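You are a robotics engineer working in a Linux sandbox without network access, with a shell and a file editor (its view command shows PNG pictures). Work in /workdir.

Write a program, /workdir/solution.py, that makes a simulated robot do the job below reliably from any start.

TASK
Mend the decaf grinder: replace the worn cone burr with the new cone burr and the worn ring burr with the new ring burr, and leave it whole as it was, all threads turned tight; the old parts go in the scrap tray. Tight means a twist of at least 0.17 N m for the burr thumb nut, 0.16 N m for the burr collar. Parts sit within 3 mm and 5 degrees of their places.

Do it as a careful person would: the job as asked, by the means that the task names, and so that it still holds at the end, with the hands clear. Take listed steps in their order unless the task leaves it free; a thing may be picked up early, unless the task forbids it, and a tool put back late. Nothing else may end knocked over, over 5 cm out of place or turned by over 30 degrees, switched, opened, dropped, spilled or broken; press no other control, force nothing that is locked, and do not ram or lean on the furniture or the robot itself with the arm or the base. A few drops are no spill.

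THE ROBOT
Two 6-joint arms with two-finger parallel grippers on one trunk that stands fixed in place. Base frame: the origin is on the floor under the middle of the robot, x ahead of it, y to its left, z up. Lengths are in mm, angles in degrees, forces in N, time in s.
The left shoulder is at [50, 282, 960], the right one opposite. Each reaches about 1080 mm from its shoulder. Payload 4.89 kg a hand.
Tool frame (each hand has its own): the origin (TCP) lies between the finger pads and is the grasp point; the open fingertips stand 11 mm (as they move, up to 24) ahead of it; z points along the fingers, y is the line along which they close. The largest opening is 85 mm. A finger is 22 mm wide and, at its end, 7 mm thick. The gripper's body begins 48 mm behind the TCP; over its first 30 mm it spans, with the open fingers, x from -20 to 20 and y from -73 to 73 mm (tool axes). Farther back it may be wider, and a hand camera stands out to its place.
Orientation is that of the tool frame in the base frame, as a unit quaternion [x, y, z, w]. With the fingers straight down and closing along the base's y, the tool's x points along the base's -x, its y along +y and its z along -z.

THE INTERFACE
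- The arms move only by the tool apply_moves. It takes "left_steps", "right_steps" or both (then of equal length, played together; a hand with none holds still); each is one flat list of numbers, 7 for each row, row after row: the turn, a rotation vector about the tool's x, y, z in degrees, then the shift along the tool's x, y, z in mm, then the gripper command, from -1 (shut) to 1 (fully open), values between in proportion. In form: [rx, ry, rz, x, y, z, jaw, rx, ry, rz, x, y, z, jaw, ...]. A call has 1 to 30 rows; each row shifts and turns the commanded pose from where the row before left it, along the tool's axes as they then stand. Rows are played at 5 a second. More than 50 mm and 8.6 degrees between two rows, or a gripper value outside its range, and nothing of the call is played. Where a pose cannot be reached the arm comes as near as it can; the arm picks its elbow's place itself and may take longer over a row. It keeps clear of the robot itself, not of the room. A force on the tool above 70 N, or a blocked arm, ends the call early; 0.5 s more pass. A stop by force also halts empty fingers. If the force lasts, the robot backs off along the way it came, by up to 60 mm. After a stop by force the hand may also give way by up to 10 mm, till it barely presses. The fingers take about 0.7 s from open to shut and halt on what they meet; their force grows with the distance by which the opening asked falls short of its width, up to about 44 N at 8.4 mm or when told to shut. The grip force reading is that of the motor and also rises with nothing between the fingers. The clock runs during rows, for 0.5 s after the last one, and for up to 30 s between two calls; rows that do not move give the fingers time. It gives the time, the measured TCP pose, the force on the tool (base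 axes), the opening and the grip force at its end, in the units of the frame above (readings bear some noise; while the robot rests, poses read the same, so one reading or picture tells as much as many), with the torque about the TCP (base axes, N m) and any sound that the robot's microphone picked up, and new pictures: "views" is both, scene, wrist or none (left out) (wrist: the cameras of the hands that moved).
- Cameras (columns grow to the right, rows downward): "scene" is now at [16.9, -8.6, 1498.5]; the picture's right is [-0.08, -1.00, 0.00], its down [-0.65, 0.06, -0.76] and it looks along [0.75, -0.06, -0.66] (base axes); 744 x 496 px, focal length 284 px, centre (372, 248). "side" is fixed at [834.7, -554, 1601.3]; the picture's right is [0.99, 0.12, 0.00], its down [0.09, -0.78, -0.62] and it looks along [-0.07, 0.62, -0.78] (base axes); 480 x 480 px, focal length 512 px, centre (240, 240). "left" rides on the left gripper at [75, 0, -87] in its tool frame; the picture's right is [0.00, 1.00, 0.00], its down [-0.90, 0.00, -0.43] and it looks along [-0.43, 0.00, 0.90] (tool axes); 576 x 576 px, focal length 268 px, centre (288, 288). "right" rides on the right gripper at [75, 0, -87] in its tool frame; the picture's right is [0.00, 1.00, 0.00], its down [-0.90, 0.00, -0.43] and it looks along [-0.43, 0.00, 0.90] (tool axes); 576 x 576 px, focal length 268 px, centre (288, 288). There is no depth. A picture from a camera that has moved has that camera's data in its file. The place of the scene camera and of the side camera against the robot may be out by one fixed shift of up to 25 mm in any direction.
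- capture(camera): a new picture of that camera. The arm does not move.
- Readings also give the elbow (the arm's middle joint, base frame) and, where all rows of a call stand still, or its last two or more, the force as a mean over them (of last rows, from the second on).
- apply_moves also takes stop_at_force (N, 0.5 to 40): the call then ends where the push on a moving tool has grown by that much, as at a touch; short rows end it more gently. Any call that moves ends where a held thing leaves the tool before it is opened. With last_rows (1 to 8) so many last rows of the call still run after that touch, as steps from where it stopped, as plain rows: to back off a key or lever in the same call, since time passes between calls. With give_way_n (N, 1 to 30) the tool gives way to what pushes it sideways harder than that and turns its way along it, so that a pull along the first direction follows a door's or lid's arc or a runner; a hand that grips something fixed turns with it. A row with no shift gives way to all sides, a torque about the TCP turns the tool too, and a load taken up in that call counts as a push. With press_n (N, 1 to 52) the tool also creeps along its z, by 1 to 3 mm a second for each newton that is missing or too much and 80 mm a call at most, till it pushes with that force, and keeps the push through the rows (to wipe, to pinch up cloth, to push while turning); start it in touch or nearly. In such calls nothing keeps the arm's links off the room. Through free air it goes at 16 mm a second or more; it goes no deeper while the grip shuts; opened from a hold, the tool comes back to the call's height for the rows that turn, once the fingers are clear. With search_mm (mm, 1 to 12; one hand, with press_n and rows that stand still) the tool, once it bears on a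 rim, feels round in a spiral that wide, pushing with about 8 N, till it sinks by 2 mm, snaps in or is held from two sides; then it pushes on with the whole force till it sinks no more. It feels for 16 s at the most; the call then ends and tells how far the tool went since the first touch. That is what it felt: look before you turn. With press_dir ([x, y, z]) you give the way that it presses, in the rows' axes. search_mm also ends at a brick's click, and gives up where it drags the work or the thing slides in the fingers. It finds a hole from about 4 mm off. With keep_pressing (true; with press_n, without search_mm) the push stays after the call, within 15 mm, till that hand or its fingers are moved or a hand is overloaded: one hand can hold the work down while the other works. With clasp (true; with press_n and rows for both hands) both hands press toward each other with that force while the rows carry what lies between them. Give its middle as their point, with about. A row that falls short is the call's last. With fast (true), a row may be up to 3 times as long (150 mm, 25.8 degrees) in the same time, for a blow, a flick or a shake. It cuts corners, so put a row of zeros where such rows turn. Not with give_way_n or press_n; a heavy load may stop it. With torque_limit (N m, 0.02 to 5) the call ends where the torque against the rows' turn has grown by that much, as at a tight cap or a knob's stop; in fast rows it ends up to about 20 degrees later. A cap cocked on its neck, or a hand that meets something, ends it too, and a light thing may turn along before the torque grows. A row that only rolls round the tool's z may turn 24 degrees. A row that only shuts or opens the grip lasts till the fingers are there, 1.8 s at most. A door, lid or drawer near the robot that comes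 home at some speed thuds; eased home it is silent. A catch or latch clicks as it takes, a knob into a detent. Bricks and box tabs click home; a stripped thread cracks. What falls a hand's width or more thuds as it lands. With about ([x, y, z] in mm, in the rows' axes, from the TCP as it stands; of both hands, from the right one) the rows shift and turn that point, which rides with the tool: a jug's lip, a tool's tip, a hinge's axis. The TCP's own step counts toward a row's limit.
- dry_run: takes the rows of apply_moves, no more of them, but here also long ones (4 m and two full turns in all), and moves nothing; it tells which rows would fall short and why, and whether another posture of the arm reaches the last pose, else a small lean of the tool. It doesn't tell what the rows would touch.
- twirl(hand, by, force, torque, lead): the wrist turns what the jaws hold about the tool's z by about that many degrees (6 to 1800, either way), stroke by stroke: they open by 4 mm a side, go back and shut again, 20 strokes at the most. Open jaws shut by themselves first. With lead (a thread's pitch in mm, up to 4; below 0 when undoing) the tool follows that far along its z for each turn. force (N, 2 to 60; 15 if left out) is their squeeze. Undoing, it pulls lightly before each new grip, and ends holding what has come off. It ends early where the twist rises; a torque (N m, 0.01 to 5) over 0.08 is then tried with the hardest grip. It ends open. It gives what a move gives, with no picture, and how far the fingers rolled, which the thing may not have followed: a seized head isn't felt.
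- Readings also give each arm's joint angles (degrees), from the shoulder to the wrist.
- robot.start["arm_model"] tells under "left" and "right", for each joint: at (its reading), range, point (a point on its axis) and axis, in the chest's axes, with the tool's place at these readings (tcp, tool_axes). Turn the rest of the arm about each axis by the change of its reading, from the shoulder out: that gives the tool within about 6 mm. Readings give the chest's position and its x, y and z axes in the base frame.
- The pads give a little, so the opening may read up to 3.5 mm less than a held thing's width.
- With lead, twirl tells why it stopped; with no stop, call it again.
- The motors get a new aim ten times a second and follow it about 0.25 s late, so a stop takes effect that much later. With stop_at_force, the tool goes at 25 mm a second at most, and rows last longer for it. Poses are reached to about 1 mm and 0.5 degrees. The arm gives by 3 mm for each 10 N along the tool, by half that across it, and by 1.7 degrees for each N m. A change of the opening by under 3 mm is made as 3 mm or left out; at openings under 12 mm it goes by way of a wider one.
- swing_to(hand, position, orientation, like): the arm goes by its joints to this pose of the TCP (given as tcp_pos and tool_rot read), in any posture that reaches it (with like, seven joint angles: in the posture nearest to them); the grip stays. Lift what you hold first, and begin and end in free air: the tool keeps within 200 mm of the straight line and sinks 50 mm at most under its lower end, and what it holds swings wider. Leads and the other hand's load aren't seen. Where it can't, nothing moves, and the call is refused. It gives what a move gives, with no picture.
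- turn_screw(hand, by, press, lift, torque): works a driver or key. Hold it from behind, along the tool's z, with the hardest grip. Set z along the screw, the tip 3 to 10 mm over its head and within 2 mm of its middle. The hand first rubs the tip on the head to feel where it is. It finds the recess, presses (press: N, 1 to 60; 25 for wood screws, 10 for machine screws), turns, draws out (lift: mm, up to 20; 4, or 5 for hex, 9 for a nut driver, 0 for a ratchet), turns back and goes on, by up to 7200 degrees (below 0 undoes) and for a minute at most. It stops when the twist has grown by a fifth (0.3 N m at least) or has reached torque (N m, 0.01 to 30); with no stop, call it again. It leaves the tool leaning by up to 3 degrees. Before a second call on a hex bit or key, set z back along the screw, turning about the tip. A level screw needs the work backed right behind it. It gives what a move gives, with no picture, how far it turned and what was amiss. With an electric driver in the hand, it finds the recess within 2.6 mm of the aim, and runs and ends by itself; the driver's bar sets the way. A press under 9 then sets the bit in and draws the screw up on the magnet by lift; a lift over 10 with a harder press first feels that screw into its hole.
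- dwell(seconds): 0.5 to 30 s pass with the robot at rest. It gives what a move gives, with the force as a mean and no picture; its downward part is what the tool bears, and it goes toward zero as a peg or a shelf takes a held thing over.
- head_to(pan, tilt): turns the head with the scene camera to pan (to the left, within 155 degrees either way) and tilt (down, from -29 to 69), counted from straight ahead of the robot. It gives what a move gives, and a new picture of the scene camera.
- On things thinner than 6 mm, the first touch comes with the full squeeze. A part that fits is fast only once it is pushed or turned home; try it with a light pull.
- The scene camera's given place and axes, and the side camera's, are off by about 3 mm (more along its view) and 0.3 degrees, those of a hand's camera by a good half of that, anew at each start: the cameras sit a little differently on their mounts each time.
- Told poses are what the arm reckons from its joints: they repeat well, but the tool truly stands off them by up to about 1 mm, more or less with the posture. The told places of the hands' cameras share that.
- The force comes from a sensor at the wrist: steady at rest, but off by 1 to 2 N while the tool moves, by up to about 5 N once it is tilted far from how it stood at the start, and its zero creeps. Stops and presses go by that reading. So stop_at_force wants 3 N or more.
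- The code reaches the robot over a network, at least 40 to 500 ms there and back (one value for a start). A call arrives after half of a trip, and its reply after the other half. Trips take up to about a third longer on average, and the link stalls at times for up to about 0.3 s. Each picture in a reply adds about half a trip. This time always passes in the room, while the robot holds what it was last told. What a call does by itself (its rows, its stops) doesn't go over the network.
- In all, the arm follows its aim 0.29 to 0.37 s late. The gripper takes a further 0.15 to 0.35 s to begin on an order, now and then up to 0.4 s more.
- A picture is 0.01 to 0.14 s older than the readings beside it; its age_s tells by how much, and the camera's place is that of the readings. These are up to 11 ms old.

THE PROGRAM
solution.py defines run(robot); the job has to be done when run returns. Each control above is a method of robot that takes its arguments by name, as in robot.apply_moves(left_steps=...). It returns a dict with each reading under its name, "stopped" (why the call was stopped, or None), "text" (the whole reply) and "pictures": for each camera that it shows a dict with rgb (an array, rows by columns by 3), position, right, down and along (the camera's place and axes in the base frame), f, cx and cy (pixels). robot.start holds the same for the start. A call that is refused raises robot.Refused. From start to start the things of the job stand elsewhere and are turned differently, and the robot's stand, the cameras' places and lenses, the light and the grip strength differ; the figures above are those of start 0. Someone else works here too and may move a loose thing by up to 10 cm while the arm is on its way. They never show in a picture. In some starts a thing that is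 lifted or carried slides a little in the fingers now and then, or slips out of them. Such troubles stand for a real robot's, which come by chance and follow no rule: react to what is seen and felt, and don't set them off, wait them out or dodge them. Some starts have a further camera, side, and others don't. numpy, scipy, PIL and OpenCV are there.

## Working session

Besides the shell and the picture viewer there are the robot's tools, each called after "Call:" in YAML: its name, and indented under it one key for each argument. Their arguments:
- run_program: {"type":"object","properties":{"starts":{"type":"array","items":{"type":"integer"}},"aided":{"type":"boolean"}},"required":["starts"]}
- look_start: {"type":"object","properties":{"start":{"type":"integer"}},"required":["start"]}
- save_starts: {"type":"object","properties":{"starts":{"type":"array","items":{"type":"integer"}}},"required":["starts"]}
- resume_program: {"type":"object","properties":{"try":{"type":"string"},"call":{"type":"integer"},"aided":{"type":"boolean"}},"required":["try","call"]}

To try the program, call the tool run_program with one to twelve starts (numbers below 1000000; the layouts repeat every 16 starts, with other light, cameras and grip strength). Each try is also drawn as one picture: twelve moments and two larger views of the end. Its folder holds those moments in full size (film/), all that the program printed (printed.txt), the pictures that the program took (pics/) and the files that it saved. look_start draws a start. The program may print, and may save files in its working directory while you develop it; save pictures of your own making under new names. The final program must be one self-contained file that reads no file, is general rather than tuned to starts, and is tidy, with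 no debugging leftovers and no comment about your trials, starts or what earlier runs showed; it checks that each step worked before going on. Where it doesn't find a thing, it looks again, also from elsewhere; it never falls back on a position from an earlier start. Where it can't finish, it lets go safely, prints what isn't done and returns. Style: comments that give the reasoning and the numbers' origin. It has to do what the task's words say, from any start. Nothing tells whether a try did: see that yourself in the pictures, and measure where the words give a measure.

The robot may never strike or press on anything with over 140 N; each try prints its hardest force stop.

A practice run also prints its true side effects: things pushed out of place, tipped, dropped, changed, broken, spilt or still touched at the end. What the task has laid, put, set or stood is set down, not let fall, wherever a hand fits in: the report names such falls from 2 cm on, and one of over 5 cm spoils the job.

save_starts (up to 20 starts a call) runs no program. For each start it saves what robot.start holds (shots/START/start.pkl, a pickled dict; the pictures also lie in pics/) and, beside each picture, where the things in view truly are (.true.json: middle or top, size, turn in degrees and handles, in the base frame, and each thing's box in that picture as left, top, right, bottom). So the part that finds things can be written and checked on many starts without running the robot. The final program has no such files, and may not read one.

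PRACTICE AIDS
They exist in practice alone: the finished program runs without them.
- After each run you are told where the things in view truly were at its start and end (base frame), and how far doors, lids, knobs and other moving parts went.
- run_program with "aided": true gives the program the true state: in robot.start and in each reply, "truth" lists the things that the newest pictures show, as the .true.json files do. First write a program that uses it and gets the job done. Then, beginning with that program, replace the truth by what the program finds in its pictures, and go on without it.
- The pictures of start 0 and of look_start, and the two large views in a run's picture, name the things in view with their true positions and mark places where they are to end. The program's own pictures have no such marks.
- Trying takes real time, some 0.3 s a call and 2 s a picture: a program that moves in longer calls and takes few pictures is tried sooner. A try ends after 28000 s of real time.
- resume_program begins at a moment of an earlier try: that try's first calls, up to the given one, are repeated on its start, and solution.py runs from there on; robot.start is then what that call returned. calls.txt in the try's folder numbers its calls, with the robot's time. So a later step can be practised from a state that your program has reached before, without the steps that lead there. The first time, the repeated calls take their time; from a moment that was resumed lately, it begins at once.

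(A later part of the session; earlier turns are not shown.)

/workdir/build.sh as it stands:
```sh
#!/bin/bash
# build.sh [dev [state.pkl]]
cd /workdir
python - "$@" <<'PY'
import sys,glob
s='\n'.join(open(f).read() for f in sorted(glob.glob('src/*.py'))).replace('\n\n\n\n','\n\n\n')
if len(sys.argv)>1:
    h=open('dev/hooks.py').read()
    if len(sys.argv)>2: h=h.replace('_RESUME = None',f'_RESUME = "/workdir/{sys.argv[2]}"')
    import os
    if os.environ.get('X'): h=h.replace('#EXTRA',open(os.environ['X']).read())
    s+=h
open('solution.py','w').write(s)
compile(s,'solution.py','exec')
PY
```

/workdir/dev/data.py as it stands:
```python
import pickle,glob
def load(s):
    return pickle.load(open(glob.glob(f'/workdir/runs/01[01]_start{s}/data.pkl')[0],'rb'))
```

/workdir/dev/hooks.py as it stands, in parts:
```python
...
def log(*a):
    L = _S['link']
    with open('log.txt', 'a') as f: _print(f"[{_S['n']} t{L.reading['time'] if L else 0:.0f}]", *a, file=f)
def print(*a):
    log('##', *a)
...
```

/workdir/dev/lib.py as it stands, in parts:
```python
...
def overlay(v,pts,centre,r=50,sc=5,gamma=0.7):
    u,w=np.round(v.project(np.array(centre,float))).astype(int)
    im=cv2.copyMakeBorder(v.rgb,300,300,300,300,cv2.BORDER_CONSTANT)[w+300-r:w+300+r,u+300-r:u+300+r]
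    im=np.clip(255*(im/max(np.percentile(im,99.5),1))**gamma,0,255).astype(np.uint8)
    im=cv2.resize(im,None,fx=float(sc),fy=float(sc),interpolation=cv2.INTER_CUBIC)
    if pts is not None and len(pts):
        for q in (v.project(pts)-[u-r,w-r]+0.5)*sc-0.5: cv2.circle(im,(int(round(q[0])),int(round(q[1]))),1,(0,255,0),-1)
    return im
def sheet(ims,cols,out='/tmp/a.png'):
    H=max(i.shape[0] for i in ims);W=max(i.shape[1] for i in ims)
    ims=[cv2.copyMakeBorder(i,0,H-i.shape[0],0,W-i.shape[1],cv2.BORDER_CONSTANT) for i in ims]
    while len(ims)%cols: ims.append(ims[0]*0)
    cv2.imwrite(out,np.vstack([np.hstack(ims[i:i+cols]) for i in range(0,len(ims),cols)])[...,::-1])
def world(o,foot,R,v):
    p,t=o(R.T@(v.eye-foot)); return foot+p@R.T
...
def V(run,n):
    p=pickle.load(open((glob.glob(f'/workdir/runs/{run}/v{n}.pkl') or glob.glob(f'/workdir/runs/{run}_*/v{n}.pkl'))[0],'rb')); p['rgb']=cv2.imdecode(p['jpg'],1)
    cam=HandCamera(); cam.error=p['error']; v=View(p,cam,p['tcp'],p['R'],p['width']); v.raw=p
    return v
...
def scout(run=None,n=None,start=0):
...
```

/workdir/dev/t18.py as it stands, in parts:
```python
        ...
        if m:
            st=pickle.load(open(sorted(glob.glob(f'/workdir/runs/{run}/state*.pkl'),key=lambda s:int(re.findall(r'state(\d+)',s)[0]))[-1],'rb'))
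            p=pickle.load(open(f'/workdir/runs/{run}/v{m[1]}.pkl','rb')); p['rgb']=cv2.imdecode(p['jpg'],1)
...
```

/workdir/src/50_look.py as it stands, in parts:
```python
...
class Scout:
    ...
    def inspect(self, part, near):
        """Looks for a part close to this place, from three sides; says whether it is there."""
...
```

```bash
cd /workdir; cat src/60_work.py; cat dev/hooks.py; cat dev/x2.py; cat dev/lib.py; cat dev/lg.sh
```

```text
# ---------------------------------------------------------------- the work

# Twists in N m. The task asks for 0.16 and 0.17; a reading may be 0.03 out.
TIGHT, BARELY_TIGHT = 0.26, 0.21


class Mender(Scout):
    """Takes parts off, sets them down and fits them."""

    def locate(self, part):
        """Brings a part's place up to date, and notes when it sits on its seat."""
        bench = self.bench
        if part.fitted:
            return
        if part.tumbled or not bench.on_axis(part):
            if not self.inspect(part, part.middle):
                self.search(part)
            if not bench.on_axis(part):
                return
        for yaw in (0, 70, -70):
            rise, score = self.gauge(part, self.look(self.worker, part.middle, 45, yaw))
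            if score > 0.4 and rise < part.lead_in + 2.5:
                part.foot, part.R = bench.grinder + (part.seat + rise) * UP, turn(UP, bench.grinder_yaw)
                part.fitted, part.tumbled = True, False
                return
        part.tumbled = True
        self.search(part)

    def has_arrived(self, part, goal):
        bench = self.bench
        low = part.middle[2] < bench.level + part.radius + 10
        return {"seat": part.fitted, "tray": low and bench.in_tray(part.middle) > part.radius / 2,
                "board": low and part.tilt < 5 and bench.in_tray(part.middle) < 0}[goal]

    def spots(self, part, goal):
        return self.bench.spots(part, goal, self.arms if goal == "relay" else [self.worker])

    def plan(self, part, goal, relays):
        """The next stop, and the arm, hold and last pose that get the part there. Where no hand
        can both take it and bring it to its goal without much leaning, it goes by way of the
        board; each such trip can also turn a part that has fallen over by a quarter turn."""
        bench = self.bench
        takers = [self.worker] if part.fitted else self.arms
        bringers = [self.worker] if goal == "seat" else takers
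        direct, way = np.inf, None
        for stance in part.stances if goal == "tray" and part.tilt > 50 else (0,):
            direct, way = min((direct, way), bench.taking(bringers, part, self.spots(part, goal), stance,
                                                          25 if goal == "seat" else 40), key=lambda w: w[0])
        if direct < 30 + 30 * relays or goal == "board" and way:
            return (goal, *way)
        for stance in (0,) if way else part.stances:
            cost, other_way = bench.taking(takers, part, self.spots(part, "relay"), stance, STEEPEST)
            if other_way and cost + 15 <= direct:
                return ("relay", *other_way)
        if way is None:
            raise Trouble("there is no way to take the %s" % part.name)
        return (goal, *way)

    def pick(self, arm, part, hold):
        bench = self.bench
        p, tool = tool_pose(hold, part.foot, part.R)
        back = part.backing(hold) * tool[:, 2]
        self.travel(arm, p - back, tool)
        arm.jaws(part.opening)
        view = bench.past_grinder([arm.picture()], part.foot[2])[0]
        if not part.fitted and np.mean([view.shows(q) for q in part.skin(part.foot, part.R)]) > 0.7:
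            foot, score = best_shift(part.shape.outline, part.foot, part.R, [view], 6, 0.3)
            if score < 0.4 or np.linalg.norm(foot - part.foot) > 4:
                raise Setback("the %s is no longer where it was" % part.name)
            p, part.foot = p + foot - part.foot, foot
        arm.settle(p - back, tool, 0.6)
        blocked = self.move(arm, p, tool, 4, stop_at_force=6)
        if not blocked and part.fitted and part.pitch:
            self.unscrew(part)
        if blocked or not part.waist - 3 < arm.jaws(part.waist - 10) < part.widest + 3:
            arm.jaws(part.opening)
            self.move(arm, arm.pos - back, arm.rot)
            part.fitted = False
            raise Setback("the fingers did not close on the %s" % part.name)
        # The pads bring its axis into the plane midway between them.
        foot, R = (part.foot - arm.pos) @ arm.rot, arm.rot.T @ part.R
        axis = R[:, 2] * [1, 0, 1]
        part.hold = (foot * [1, 0, 1], turn(np.cross(R[:, 2], axis), angle_between(R[:, 2], axis)) @ R)
        part.fitted, arm.load = False, part
        if self.move(arm, arm.pos + bench.lift(part, part.foot, part.R) * UP, arm.rot, 4, stop_at_force=25):
            raise Setback("the %s does not come free" % part.name)

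    def put(self, arm, part, goal):
        bench = self.bench
        for _ in range(5):
            poses = (bench.placing(arm, part, part.hold, self.spots(part, goal), stance)[1]
                     for stance in ((0,) if goal == "seat" else part.stances))
            pose = next(filter(None, poses), None)
            if pose is None:
                raise Setback("the %s can't be set down as it is held" % part.name)
            p, tool = tool_pose(part.hold, *pose)
            self.travel(arm, p + bench.lift(part, *pose) * UP, tool)
            if self.has_crept(arm, part):
                continue
            if self.lower(arm, part, *pose, seat=goal == "seat"):
                self.release(arm)
                return
            if goal == "seat":
                break
            bench.strays.append(pose[0])
        raise Setback("the %s would not go down on to its place" % part.name)

    def lower(self, arm, part, foot, R, seat):
        """Lowers a part till it rests. If it rests too high, it is lifted again."""
        p, tool = tool_pose(part.hold, foot, R)
        above = p + self.bench.lift(part, foot, R) * UP
        arm.settle(above, tool, 0.4 if seat else 1.0)
        touched = self.move(arm, p - 10 * UP, tool, 2, stop_at_force=4)
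        if seat and touched and arm.pos[2] > p[2] + 2.5:
            self.feel_in(arm, part, p)
        # An unseen sag makes it rest up to 4 mm early; a burr that has missed rests 10 early or more.
        if touched and arm.pos[2] < p[2] + 6:
            return True
        self.move(arm, np.array([*arm.pos[:2], above[2] + 5]), tool, 5)
        return False

    def feel_in(self, arm, part, home):
        """Feels for the way on to the seat. A ring whose tabs ride on the holder's wall is
        turned to and fro; anything else bears on a rim and is moved round in a spiral."""
        axis = -UP @ arm.rot
        press = {"press_n": 5, "press_dir": axis.tolist()}
        if part.shape is RING and 6 < arm.pos[2] - home[2] < HOLDER_TOP - BURR_SEAT + 4:
            for degrees in (4, -8, 12, -16):
                rows = [[*(axis * np.sign(degrees)), 0, 0, 0]] * abs(degrees)
                arm.play(rows, about=part.hold[0].tolist(), torque_limit=0.15, **press)
                if arm.pos[2] < home[2] + 2.5:
                    break
        if arm.pos[2] > home[2] + 2.5:
            arm.play([[0] * 6] * 3, **{**press, "press_n": 8, "search_mm": 4})
        self.check_grip(arm)

    def release(self, arm):
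        part, hold = arm.load, arm.load.hold
        part.foot, part.R = arm.pos + arm.rot @ hold[0], arm.rot @ hold[1]
        part.hold, arm.load = None, None
        part.tumbled = part.tumbled or part.tilt > 20
        arm.jaws(part.opening)
        self.move(arm, arm.pos - part.backing(hold) * arm.rot[:, 2], arm.rot, 10)

    def empty_hands(self):
        """Sets down whatever is held, on free board if it can."""
        for arm in self.arms:
            for _ in range(2):
                try:
                    if arm.load:
                        self.put(arm, arm.load, "board")
                except Setback as why:
                    print("while setting down:", why)
            if arm.load:
                arm.load.tumbled = True
                arm.follow([(arm.pos - (arm.pos[2] - self.bench.level) * UP, arm.rot)], 3, stop_at_force=4)
                self.release(arm)

    def deliver(self, part, goal):
        """Brings a part to its "seat", into the "tray" or on to the "board", and sees it there."""
        relays = 0
        for _ in range(20):
            try:
                if goal == "tray":
                    self.check_tray()
                if self.bench.on_axis(part):
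                    self.check_grinder()
                elif goal == "seat":
                    self.check_grinder(closely=part.shape is RING)
                self.locate(part)
                if self.has_arrived(part, goal):
                    return
                for _ in range(3):
                    stop, arm, hold, pose = self.plan(part, goal, relays)
                    if stop in ("seat", "tray") or self.is_bare(part, pose[0]):
                        break
                self.pick(arm, part, hold)
                self.put(arm, part, stop)
                relays += stop == "relay"
            except Setback as why:
                print("trying again:", why)
                self.empty_hands()
        raise Trouble("the %s could not be brought to the %s" % (part.name, goal))

    def twirl(self, **arguments):
        """Turns what the working hand is round; returns why that ended."""
        arm = self.worker
        stopped = self.link.call("twirl", hand=arm.name, **arguments)["stopped"] or ""
        arm.opening = arm.width
        return stopped

    def centre_on(self, part, roll=None):
        """Sets the open fingers square round a threaded part again, since the hand drifts
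        a little with each stroke. Returns how far the part stands above its seat."""
        arm, bench = self.worker, self.bench
        arm.jaws(part.opening)
        rise, score = self.gauge(part, arm.picture())
        if score < 0.35:
            self.move(arm, arm.pos + (part.shape.height + 10) * UP, arm.rot, 5)
            part.fitted = False
            raise Setback("the %s is not to be seen on its thread" % part.name)
        part.foot = bench.grinder + (part.seat + rise) * UP
        p = part.foot + (part.tip_heights[0] + tip_ahead(part.waist)) * UP
        R = down(yaw_of(arm.rot) if roll is None else arm.bearing(p) + roll)
        arm.follow([(p, R)])
        arm.settle(p, R, 0.5)
        return rise

    def unscrew(self, part):
        """Undoes a threaded part; ends with the part free and in the fingers."""
        arm, rise, effort = self.worker, part.foot[2] - self.bench.level - part.seat, {"force": 25}
        for _ in range(12):
            above = arm.pos[2] - part.foot[2]
            if "come off" in self.twirl(by=-1800, lead=-part.pitch, **effort):
                part.foot = np.array([*self.bench.grinder[:2], arm.pos[2] - above])
                return
            before, rise = rise, self.centre_on(part)
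            effort = {"force": 25} if rise > before + part.pitch / 2 else {"force": 45, "torque": 1.0}
        raise Trouble("the %s does not come off" % part.name)

    def start_thread(self, part):
        """Half a turn under a light push makes the thread take."""
        arm = self.worker
        self.centre_on(part, 90)
        arm.jaws(part.waist - 10)
        arm.play([[0] * 6] * 3, press_n=5)
        arm.play([[0, 0, 20, 0, 0, 0]] * 9, press_n=5, torque_limit=0.15)

    def run_down(self, part):
        """Spins a part down its thread till it is about a millimetre above its seat, or binds."""
        self.start_thread(part)
        rise = self.centre_on(part)
        for _ in range(10):
            if rise < 1.3:
                return
            way = min(rise - 0.9, 5 * part.pitch)
            bound = "torque" in self.twirl(by=360 * way / part.pitch, force=25, lead=part.pitch, torque=0.1)
            before, rise = rise, self.centre_on(part)
            if bound:
                return
            if rise > max(before - part.pitch / 2, part.lead_in - 2):
                self.start_thread(part)
                rise = self.centre_on(part)

    def nip_up(self, part):
        """Turns a part home in small steps, reading the twist at rest after each; says whether
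        it is tight. The twist rises over the last 20 to 30 degrees. The pads ride over the
        nut's knurl on the way, so it is the most of all readings that counts."""
        arm, most = self.worker, 0.0
        for _ in range(8):
            self.centre_on(part, 50)
            zero = np.mean([self.link.call("dwell", seconds=0.5) and arm.twist for _ in range(3)])
            arm.jaws(0)
            turned = twist = 0.0
            while turned < 100:
                step = 8 if turned and twist < 0.12 else 3
                arm.play([[0, 0, step, 0, 0, 0]])
                before, twist, turned = twist, arm.twist - zero, turned + step
                most = max(most, min(before, twist))
                if most >= TIGHT:
                    return True
        return most >= BARELY_TIGHT

    def tighten(self, part):
        """Screws a part down; says whether it came tight on its seat."""
        arm = self.worker
        p = part.foot + (part.tip_heights[0] + tip_ahead(part.waist)) * UP
        R = down(arm.bearing(p) + 90)
        self.travel(arm, p + (part.shape.height + 5) * UP, R)
        arm.jaws(part.opening)
        arm.settle(p + (part.shape.height + 5) * UP, R, 0.6)
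        if self.move(arm, p, R, 4, stop_at_force=6):
            raise Setback("the fingers do not go round the %s" % part.name)
        self.run_down(part)
        tight = self.nip_up(part)
        rise = self.centre_on(part)
        self.move(arm, arm.pos + (part.shape.height + 5) * UP, arm.rot, 10)
        return tight and rise < 2.0

    def screw_on(self, part):
        """Fits a threaded part. One that binds before it is down is taken off and started afresh."""
        for _ in range(3):
            self.deliver(part, "seat")
            try:
                if self.tighten(part):
                    return
            except Setback as why:
                print("trying again:", why)
            self.deliver(part, "board")
        raise Trouble("the %s does not go tight on its seat" % part.name)


# ======== dev hooks
import pickle, time as _time, os, sys, traceback
np.set_printoptions(precision=1, suppress=True, linewidth=200)
_S = dict(n=0, truth={}, pics=0, link=None)
_print = print
def log(*a):
    L = _S['link']
    with open('log.txt', 'a') as f: _print(f"[{_S['n']} t{L.reading['time'] if L else 0:.0f}]", *a, file=f)
def print(*a):
    log('##', *a)
    if a[0] not in ('done:', 'trying again:') and _S.setdefault('k', 0) < 1: _S['k'] += 1; _print(_S['n'], str(' '.join(map(str, a)))[:90])
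_call = Link.call
def call(self, control, **k):
    _S['link'] = self
    r = _call(self, control, **k); _S['n'] += 1
    for t in r.get('truth') or []: _S['truth'][t['name']] = t
    if control == 'apply_moves' and sys._getframe(2).f_code.co_name == 'nip_up': _S.setdefault('tw', []).append(r[('left' if 'left_steps' in k else 'right') + '_torque'][2])
    if _S['n'] > 1300: raise RuntimeError('too long')
    extra = ' | '.join(l for l in r['text'].split('\n') if not l.startswith(('left_', 'right_', 'chest', 'head', 'time', 'stopped', 'left j', 'right j')) and control != 'capture')
    if r['stopped'] or extra:
        h = k.get('hand') or ('left' if 'left_steps' in k else 'right')
        log('   ', control, {a: b for a, b in k.items() if a not in ('left_steps', 'right_steps', 'hand', 'press_dir', 'about')}, r[h + '_tcp_pos'], 'F', r[h + '_ft_force'], 'T', r[h + '_torque'][2], 'w', r[h + '_grip_width'], '|', (r['stopped'] or '')[:70], '|', extra[:150])
    return r
Link.call = call
_NAMES = {'collar': 'burr collar', 'nut': 'burr thumb nut'}
def true_of(part):
    t = _S['truth'].get(_NAMES.get(part.name, part.name))
    return f"true {t['centre']} y{t['yaw']} t{t.get('tilt')}" if t else ''
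def wrap_(owner, name, after):
    f = owner[name] if isinstance(owner, dict) else getattr(owner, name)
    def g(*a, **k):
        r = f(*a, **k); s = after(r, *a, **k)
        if s: log(name, s)
        return r
    if isinstance(owner, dict): owner[name] = g
    else: setattr(owner, name, g)
G = globals()
def caller(): return sys._getframe(3).f_code.co_name
_pic = Arm.picture
def picture(self):
    v = _pic(self); p = self.link.reading['pictures'][self.name]
    pickle.dump(dict({k: p[k] for k in ('position', 'right', 'down', 'along', 'f', 'cx', 'cy')}, jpg=cv2.imencode('.png', np.asarray(p['rgb']))[1], hand=self.name, tcp=self.pos, R=self.rot, width=self.width, error=self.camera.error.copy(), truth=self.link.reading.get('truth'), hold=self.load and self.load.hold, load=self.load and self.load.name), open(f"v{_S['n']}.pkl", 'wb'))
    return v
Arm.picture = picture
def yw(R): return round(float(np.degrees(np.arctan2(R[1, 0], R[0, 0]))), 1)
def hold_s(h): return f"{h[0]} pivot {np.degrees(np.arctan2(h[1][0, 2], -h[1][2, 2])):.1f}"
wrap_(G, 'find_grinder', lambda r, v: f"{r[0]} {r[1]:.2f}")
wrap_(G, 'calibrate', lambda r, o, f, v: f"{r[0]} {r[1]:.2f} {v[0].camera.error[:3]}")
wrap_(G, 'find_tabs', lambda r, *a: f"{yw(r[0])} x{r[1]:.1f}")
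wrap_(G, 'best_turn', lambda r, o, f, *a: caller() == 'check_tray' and f"tray {r[0] - f} {r[1]:.1f} {r[2]:.2f}")
wrap_(Scout, 'measure_yaw', lambda r, s, *a: f"{s.bench.grinder_yaw:.1f} board {s.bench.board} {s.bench.board_yaw:.1f} tray {s.bench.tray} {s.bench.tray_yaw:.1f} worker {s.worker.name}")
_bs = best_shift; _SC = []
def best_shift(*a):
    r = _bs(*a)
    c = sys._getframe(1).f_code.co_name
    if c == 'inspect': _SC.append(round(r[1], 2))
    elif c != 'calibrate': log('shift', c, r[0] - a[1], round(r[1], 2))
    return r
def _sc():
    s = sorted(_SC)[::-1][:3]; _SC.clear(); return s
wrap_(Scout, 'inspect', lambda r, s, p, n: f"{p.name} near {n} {r} {_sc()} " + (f"{p.middle} tilt {p.tilt:.0f} {true_of(p)}" if r else ''))
wrap_(Scout, 'candidates', lambda r, s, p, *a: f"{p.name} {np.round(r).tolist()} {true_of(p)}")
wrap_(Mender, 'nip_up', lambda r, s, p: f"{p.name} {r} twists {_S.pop('tw', None)}")
wrap_(Scout, 'is_bare', lambda r, s, p, spot: f"{spot} {r}")
wrap_(Scout, 'gauge', lambda r, s, p, v: f"{p.name} {r[0]:.2f} q {r[1]:.2f} {true_of(p)}")
wrap_(Scout, 'has_crept', lambda r, s, a, p: f"{p.name} {r} {hold_s(p.hold)} mid {a.pos + a.rot @ (p.hold[0] + p.hold[1][:, 2] * p.shape.height / 2)} {true_of(p)}")
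wrap_(Mender, 'plan', lambda r, s, p, g, n: f"{p.name} -> {r[0]} by {r[1].name} {hold_s(r[2])} to {r[3][0]} tilt {angle_between(r[3][1][:, 2], UP):.0f}")
wrap_(Mender, 'pick', lambda r, s, a, p, h: f"{p.name} w {a.width} {hold_s(p.hold)}")
wrap_(Mender, 'lower', lambda r, s, a, p, f, R, seat: f"{p.name} {r} at {f} off {a.pos + a.rot @ p.hold[0] - f}")
_RESUME = None
#EXTRA
def checkpoint(name):
    f = getattr(Mender, name)
    def g(self, part, *a):
        if sys._getframe(1).f_code.co_name == '<lambda>':
            key = (name, part.name, *a)
            if _RESUME and not _S.get('resumed'):
                st = pickle.load(open(_RESUME, 'rb'))
                if st['key'] != key: return
                _S['resumed'] = True; _S['n'] = st['n']
                for p, d in zip(self.bench.parts, st['parts']): p.__dict__.update(d)
                self.bench.__dict__.update(st['bench'])
                for arm, (e, o, pk) in zip(self.arms, st['arms']): arm.camera.error, arm.opening, arm.parked = e, o, pk
                self.worker = self.arms[st['worker']]
            log('=====', *key)
            pickle.dump(dict(key=key, n=_S['n'], parts=[{k: getattr(p, k) for k in ('foot', 'R', 'fitted', 'tumbled')} for p in self.bench.parts], bench={k: v for k, v in self.bench.__dict__.items() if k != 'parts'}, arms=[(x.camera.error, x.opening, x.parked) for x in self.arms], worker=self.arms.index(self.worker)), open(f"state{_S['n']}.pkl", 'wb'))
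        return f(self, part, *a)
    setattr(Mender, name, g)
checkpoint('deliver'); checkpoint('screw_on')
_run = run
def run(robot):
    if _RESUME:
        Scout.survey = lambda s: None
        _search = Scout.search
        Scout.search = lambda s, *a: _search(s, *a) if _S.get('resumed') else None
    t = _time.time()
    try: _run(robot)
    except Exception: log(traceback.format_exc()); _print('CRASH', traceback.format_exc()[-200:])
    log('END real', round(_time.time() - t), 'cpu', round(_time.process_time()))
_put = Mender.put
def put(self, arm, part, goal):
    rng = _S.setdefault('rng', np.random.default_rng(int(abs(self.bench.grinder[1]) * 1000)))
    key = (part.name, goal); done = _S.setdefault('dropped', set())
    if goal != 'relay' and key not in done and not any(k[0] == part.name and k[1] != 'x' and goal == 'board' for k in done):
        done.add(key)
        if rng.random() < 0.5:
            b = self.bench
            if goal == 'seat':
                pose = b.placing(arm, part, part.hold, self.spots(part, goal), 0)[1]
                p, tool = tool_pose(part.hold, *pose); self.travel(arm, p + b.lift(part, *pose) * UP, tool)
            d = rng.uniform(4, 30) if rng.random() < 0.5 else rng.uniform(30, 85)
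            a = arm.bearing(arm.pos) + 180 + rng.uniform(-100, 100)
            self.move(arm, arm.pos + 4 * UP + d * heading(a), arm.rot)
            arm.jaws(part.opening + 10); arm.jaws(part.waist - 10); self.link.call('dwell', seconds=1); self.link.call('capture', camera=arm.name)
            log('DROP', part.name, goal, round(d), true_of(part), 'axis', b.grinder)
            self.check_grip(arm)
    return _put(self, arm, part, goal)
Mender.put = put
import sys,glob,pickle,copy,functools
sys.path.insert(0,'/workdir/dev')
import numpy as np, cv2
from scipy.spatial.transform import Rotation
from scipy import ndimage
from data import load
for f in sorted(glob.glob('/workdir/src/[1-8]*.py')): exec(compile(open(f).read(),f,'exec'))
def mk(p,cam): return View(p,cam,p['tcp'],p['R'],p.get('width',85))
def views(s):
    V,T=load(s); cams={h:HandCamera() for h in ('left','right')}
    return {k:mk(p,cams[p['hand']]) for k,p in V.items()},T
def overlay(v,pts,centre,r=50,sc=5,gamma=0.7):
    u,w=np.round(v.project(np.array(centre,float))).astype(int)
    im=cv2.copyMakeBorder(v.rgb,300,300,300,300,cv2.BORDER_CONSTANT)[w+300-r:w+300+r,u+300-r:u+300+r]
    im=np.clip(255*(im/max(np.percentile(im,99.5),1))**gamma,0,255).astype(np.uint8)
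    im=cv2.resize(im,None,fx=float(sc),fy=float(sc),interpolation=cv2.INTER_CUBIC)
    if pts is not None and len(pts):
        for q in (v.project(pts)-[u-r,w-r]+0.5)*sc-0.5: cv2.circle(im,(int(round(q[0])),int(round(q[1]))),1,(0,255,0),-1)
    return im
def sheet(ims,cols,out='/tmp/a.png'):
    H=max(i.shape[0] for i in ims);W=max(i.shape[1] for i in ims)
    ims=[cv2.copyMakeBorder(i,0,H-i.shape[0],0,W-i.shape[1],cv2.BORDER_CONSTANT) for i in ims]
    while len(ims)%cols: ims.append(ims[0]*0)
    cv2.imwrite(out,np.vstack([np.hstack(ims[i:i+cols]) for i in range(0,len(ims),cols)])[...,::-1])
def world(o,foot,R,v):
    p,t=o(R.T@(v.eye-foot)); return foot+p@R.T
np.set_printoptions(precision=2,suppress=True,linewidth=160)
import itertools,re,time
def V(run,n):
    p=pickle.load(open((glob.glob(f'/workdir/runs/{run}/v{n}.pkl') or glob.glob(f'/workdir/runs/{run}_*/v{n}.pkl'))[0],'rb')); p['rgb']=cv2.imdecode(p['jpg'],1)
    cam=HandCamera(); cam.error=p['error']; v=View(p,cam,p['tcp'],p['R'],p['width']); v.raw=p
    return v
def vnums(run): return sorted(int(re.findall(r'v(\d+)\.pkl',f)[0]) for f in glob.glob(f'/workdir/runs/{run}/v*.pkl'))
def mkparts():
    src=open('/workdir/src/90_run.py').read(); body=src[src.index('    collar = Part'):src.index('    mender = ')]
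    d=dict(globals()); exec('if 1:\n'+body,d)
    return [d[k] for k in 'collar worn_ring nut worn_cone new_cone new_ring'.split()]
def scout(run=None,n=None,start=0):
    class R: pass
    R.start=pickle.load(open(f'/workdir/shots/{start}/start.pkl','rb'))
    m=Mender(R,mkparts())
    if run:
        st=pickle.load(open(f'/workdir/runs/{run}/state{n}.pkl','rb'))
        for p,d in zip(m.bench.parts,st['parts']): p.__dict__.update(d)
        m.bench.__dict__.update(st['bench']); m.worker=m.arms[st['worker']]
    return m
#!/bin/bash
# lg.sh run from to : compact log
awk -v a=${2:-0} -v b=${3:-9999} '{n=substr($1,2)+0; if(n>=a&&n<=b) print}' /workdir/runs/$1/log.txt | sed "s/apply_moves/mv/; s/stopped in row [0-9]* ([a-z]* hand): the force on the tool changed.*/touch/; s/'//g; s/stop_at_force: /saf/; s/fingers rolled/rolled/; s/  */ /g; s/the twist at the wrist rose to the torque asked for/TIGHT/" | cut -c1-${W:-190}
```

```bash
cd /workdir; ./build.sh; W=230 dev/lg.sh 018_start31 270 350; cat dev/t19.py
```

```text
[273 t927] best_turn tray [0. 0. 0.] 179.8 0.94
[279 t938] inspect worn cone burr near [ 785.5 -160.5 789.1] True [0.73, 0.38, 0.38] [ 784.2 -158.2 789.2] tilt 180 true [785.0, -159.0, 789.0] y-88.0 t180
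[279 t938] ## done: put the worn cone burr in the tray
[279 t938] ===== deliver new cone burr seat
[282 t944] shift check_grinder [ 0. -0.5 0. ] 0.98
[292 t959] inspect new cone burr near [786.7 139.7 785.3] True [0.86] [786.7 139.7 785.1] tilt 0 true [787.0, 139.0, 785.0] y22.0 t0
[292 t959] plan new cone burr -> seat by left [ 0. 0. 42.4] pivot 0.0 to [775.3 40.1 847.8] tilt 0
[297 t969] shift pick [ 0.6 -0.3 0. ] 0.77
[303 t978] pick new cone burr w 18.8 [ 0.2 0. 42.8] pivot -0.0
[304 t979] mv {} [786.7, 139.1, 926.5] F [0.0, -0.7, -0.1] T -0.02 w 9.2 | stopped in row 5 (left hand): the held thing left the tool; the comman | 
[304 t979] ## trying again: the new cone burr slipped out of the fingers
[307 t984] shift check_grinder [ 0. -0.2 0. ] 0.98
[317 t999] inspect new cone burr near [786.6 139.3 784.8] False [0.29, 0.28, 0.28] 
[324 t1029] candidates new cone burr [[742.0, -156.0, 789.0], [672.0, 368.0, 773.0], [770.0, 114.0, 785.0], [742.0, -184.0, 789.0]] true [763.0, 110.0, 784.0] y-86.0 t103
[331 t1073] inspect new cone burr near [ 742. -155.9 788.8] False [0.51, 0.48, 0.44] 
[339 t1116] inspect new cone burr near [672. 368.1 772.8] False [0.38, 0.38, 0.33] 
[345 t1146] inspect new cone burr near [770. 114.1 784.8] True [0.6, 0.59, 0.56] [762.3 110.5 785. ] tilt 103 true [763.0, 110.0, 784.0] y-86.0 t103
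[345 t1146] ## stopping: there is no way to take the new cone burr
[345 t1146] ## not done: fit the new cone burr; screw the nut tight; fit the new ring burr; screw the collar tight
[346 t1180] END real 2515 cpu 447
from lib import *
run='014_start9'; m=scout(run,141,9); nut=m.bench.parts[2]; nut.fitted=False
N=vnums(run); print([n for n in N if n>170])
_bs=best_shift; sc=[]
def best_shift(o,f,R,v,*a):
    r=_bs(o,f,R,v,*a); sc.append((round(r[1],2),np.round(f),round(angle_between(R[:,2],UP)))); return r
import lib; lib.best_shift=best_shift
for l in open(f'/workdir/runs/{run}/log.txt'):
    k=re.match(r'\[(\d+) t\d+\] inspect nut near \[(.*?)\]',l)
    if not k or int(k[1])>240: continue
    i=N.index(int(k[1])); vs=iter([V(run,n) for n in N[i-2:i+1]]); m.look=lambda *a:next(vs)
    nut.tumbled=True; nut.foot=np.array([885,-29,772.]); sc.clear(); t=time.time()
    r=m.inspect(nut,np.array(k[2].split(),float)); print(k[1],k[2],r,nut.middle if r else '',sorted(sc,key=lambda s:-s[0])[:2],round(time.time()-t))
print([t for t in V(run,179).raw['truth'] if 'nut' in t['name']][0]['centre'])
nut.tumbled=True; nut.foot=np.array([885,-29,772.])
i=N.index(179)
t=time.time(); print(m.candidates(nut,[V(run,n) for n in N[i+1:i+5]],nut.middle),time.time()-t)
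```

```bash
cd /workdir; cat > dev/t21.py <<'E'
from lib import *
run='018_start31'; N=vnums(run); print(N[-16:])
ims=[]
for n in [297]+N[-3:]:
    v=V(run,n); ims.append(overlay(v,None,[763,110,784],r=130,sc=2))
sheet(ims,2)
E
cd dev; python t21.py; ls ../runs/018_start31/*.png ../runs/018_start31/film | head -30; grep -h measure_yaw ../runs/018_start31/log.txt | head -3
```

```text
[307, 310, 313, 317, 320, 322, 324, 327, 329, 331, 335, 337, 339, 341, 343, 345]
../runs/018_start31/film.png

../runs/018_start31/film:
00_0s.png
01_24s.png
02_49s.png
03_73s.png
04_102s.png
05_193s.png
06_284s.png
07_382s.png
08_566s.png
09_743s.png
10_943s.png
11_1180s.png
[53 t102] measure_yaw -99.3 board [818.    4.1 771.8] 0.0 tray [ 783.1 -201.2  771.8] 179.8 worker left
```

View /tmp/a.png

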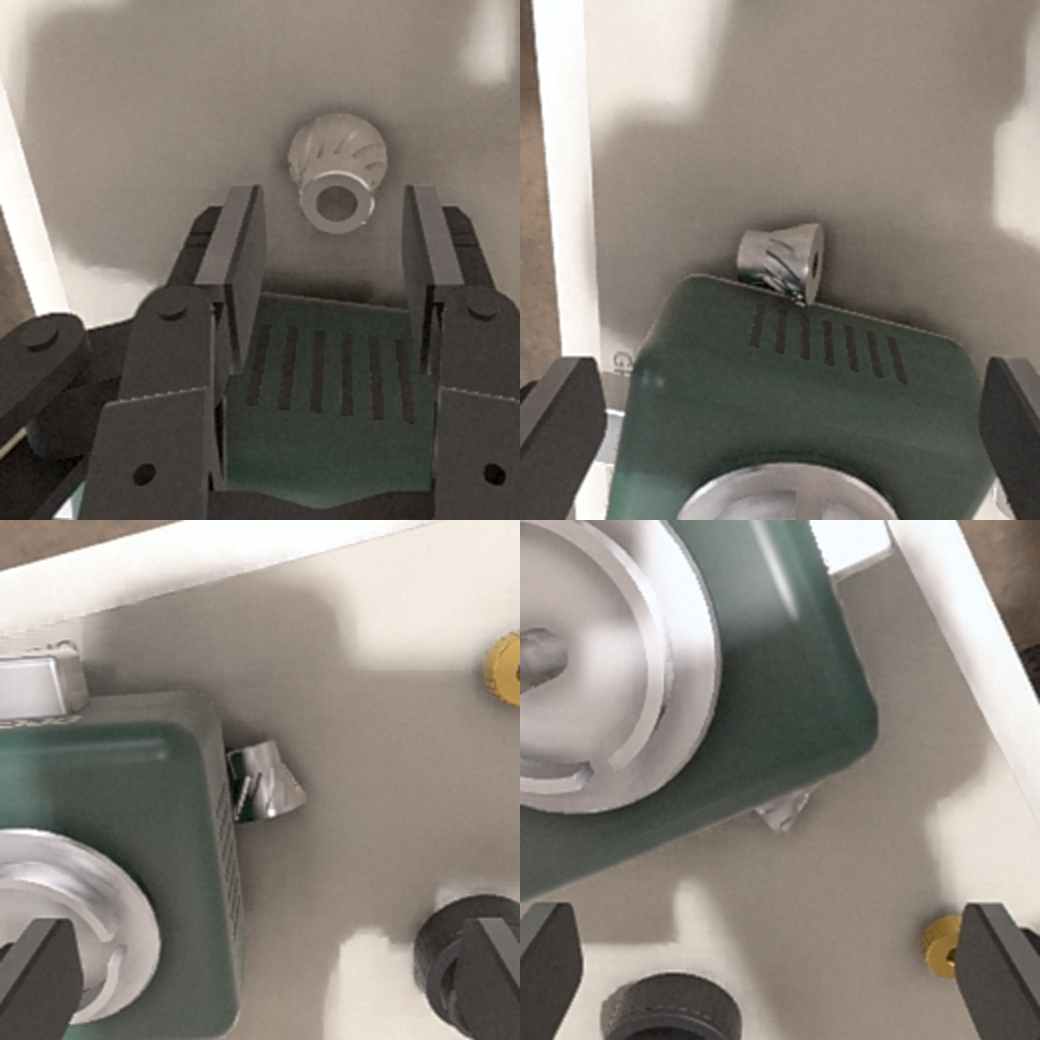

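```bash
cd /workdir; for s in 17 30; do n=$(grep DROP runs/018_start$s/log.txt | tail -1 | sed 's/^\[\([0-9]*\).*/\1/'); W=200 dev/lg.sh 018_start$s $n $((n+45)) | head -12; done
cat > dev/t21.py <<'E'
from lib import *
ims=[]
for run,c in (('018_start17',[802,-111,879]),('018_start30',[768,-94,855])):
    L=open(f'/workdir/runs/{run}/log.txt').read(); d=int(re.findall(r'\[(\d+) t\d+\] DROP',L)[-1])
    n=int([k for k in re.findall(r'\[(\d+) t\d+\] inspect',L) if int(k)>d][0])
    N=vnums(run); i=N.index(n)
    for k in N[i-2:i+1]: ims.append(overlay(V(run,k),None,c,r=110,sc=1.6))
sheet(ims,3)
E
cd dev; python t21.py
```

```text
[91 t330] DROP collar board 9 true [802.0, -111.0, 879.0] y63.0 t30 axis [ 813.2 -117.4 771.7]
[91 t330] ## trying again: the collar slipped out of the fingers
[99 t346] inspect collar near [ 806.6 -111.3 860.7] False [0.73, 0.67, 0.57] 
[105 t388] candidates collar [[722.0, 297.0, 773.0], [672.0, 277.0, 773.0], [763.0, 266.0, 773.0], [742.0, 333.0, 773.0]] true [802.0, -111.0, 879.0] y63.0 t30
[114 t434] inspect collar near [722.3 297.4 772.7] False [0.26, 0.25, 0.19] 
[121 t467] inspect collar near [671.5 277.3 772.7] False [0.23, 0.21, 0.19] 
[129 t513] inspect collar near [763.1 265.7 772.7] False [0.22, 0.2, 0.2] 
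[135 t555] inspect collar near [741.7 332.6 772.7] False [0.2, 0.17, 0.12] 
[189 t714] DROP nut board 29 true [768.0, -94.0, 855.0] y49.0 t96 axis [ 800.8 -120.1 771.6]
[189 t714] ## trying again: the nut slipped out of the fingers
[196 t730] inspect nut near [ 778. -102.2 849.1] False [0.58, 0.57, 0.38] 
[202 t772] candidates nut [[906.0, -438.0, 772.0], [661.0, 283.0, 773.0], [705.0, 311.0, 773.0], [815.0, -439.0, 772.0]] true [768.0, -94.0, 855.0] y49.0 t96
[212 t822] inspect nut near [ 905.7 -437.8 772.3] False [0.24, 0.24, 0.22] 
[222 t859] inspect nut near [660.6 283.2 772.6] False [0.38, 0.37, 0.35] 
[234 t898] inspect nut near [704.8 310.8 772.6] False [0.33, 0.27, 0.26] 
```

View /tmp/a.png

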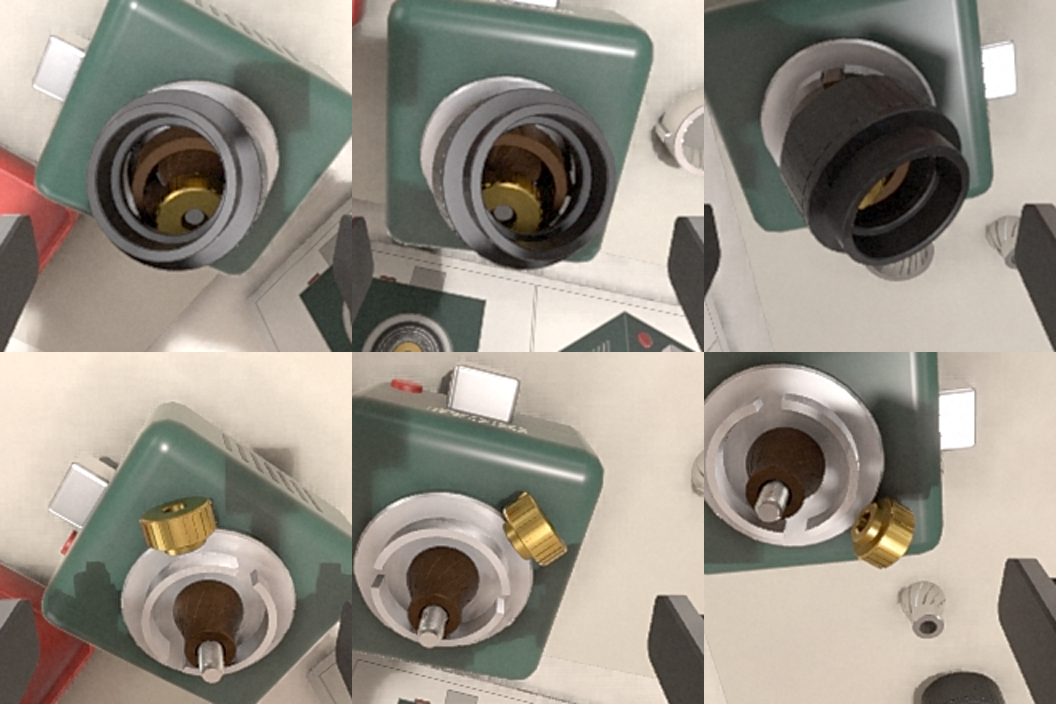

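```bash
cd /workdir; grep -l "no longer" runs/*/log.txt runs/*/printed.txt 2>/dev/null; grep -h "passing over\|looking again" runs/01[4-8]*/log.txt | cut -c1-120 | head; for s in 22 24; do n=$(grep DROP runs/018_start$s/log.txt | tail -1 | sed 's/^\[\([0-9]*\).*/\1/'); W=200 dev/lg.sh 018_start$s $n $((n+45)) | head -5; done
cat > dev/t21.py <<'E'
from lib import *
ims=[]
for run,k,st in (('018_start22',0,6),('018_start24',None,8)):
    L=open(f'/workdir/runs/{run}/log.txt').read(); d=int(re.findall(r'\[(\d+) t\d+\] DROP',L)[-1])
    name=re.findall(r'DROP (.*?) (?:board|tray|seat)',L)[-1]
    n,near=[(int(k),p) for k,p in re.findall(r'\[(\d+) t\d+\] inspect .*? near \[(.*?)\]',L) if int(k)>d][0]
    sn=max(int(re.findall(r'state(\d+)',f)[0]) for f in glob.glob(f'/workdir/runs/{run}/state*'))
    m=scout(run,sn,0); part=[p for p in m.bench.parts if p.name==name][0]; part.fitted=False; part.tumbled=True
    N=vnums(run); i=N.index(n); vs=[V(run,k) for k in N[i-2:i+1]]; it=iter(vs); m.look=lambda *a:next(it)
    print(m.inspect(part,np.array(near.split(),float)),part.middle,part.tilt)
    for v in vs: ims.append(overlay(v,world(part.shape.outline,part.foot,part.R,v),part.middle,r=110,sc=1.6))
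sheet(ims,3)
E
cd dev; python t21.py
```

```text
runs/018_start27/log.txt
[96 t316] DROP collar board 47 true [792.0, -125.0, 802.0] y118.0 t117 axis [811.4 -28.6 771.2]
[96 t316] ## trying again: the collar slipped out of the fingers
[104 t332] inspect collar near [781.8 -63.7 860.2] True [0.62, 0.51, 0.5] [776.6 -55. 802.3] tilt 90 true [792.0, -125.0, 802.0] y118.0 t117
[104 t332] ## stopping: there is no way to take the collar
[104 t332] ## not done: take the collar off; put the worn ring burr in the tray; take the nut off; put the worn cone burr in the tray; fit the new cone burr; screw the nut tight; fit the new ring burr
[236 t847] DROP worn cone burr tray 64 true [781.0, -132.0, 784.0] y68.0 t103 axis [823.5 -47. 772.5]
[236 t847] ## trying again: the worn cone burr slipped out of the fingers
[239 t851] best_turn tray [0. 0. 0.] 0.6 0.95
[247 t864] inspect worn cone burr near [ 798.1 -106. 785.5] True [0.63, 0.6, 0.47] [807.5 -88.3 787.2] tilt 104 true [781.0, -132.0, 784.0] y68.0 t103
[247 t864] ## stopping: there is no way to take the worn cone burr
True [776.63 -55.05 802.29] 90.41277629876872
True [793.8  -88.37 787.87] 102.38744514129661
```

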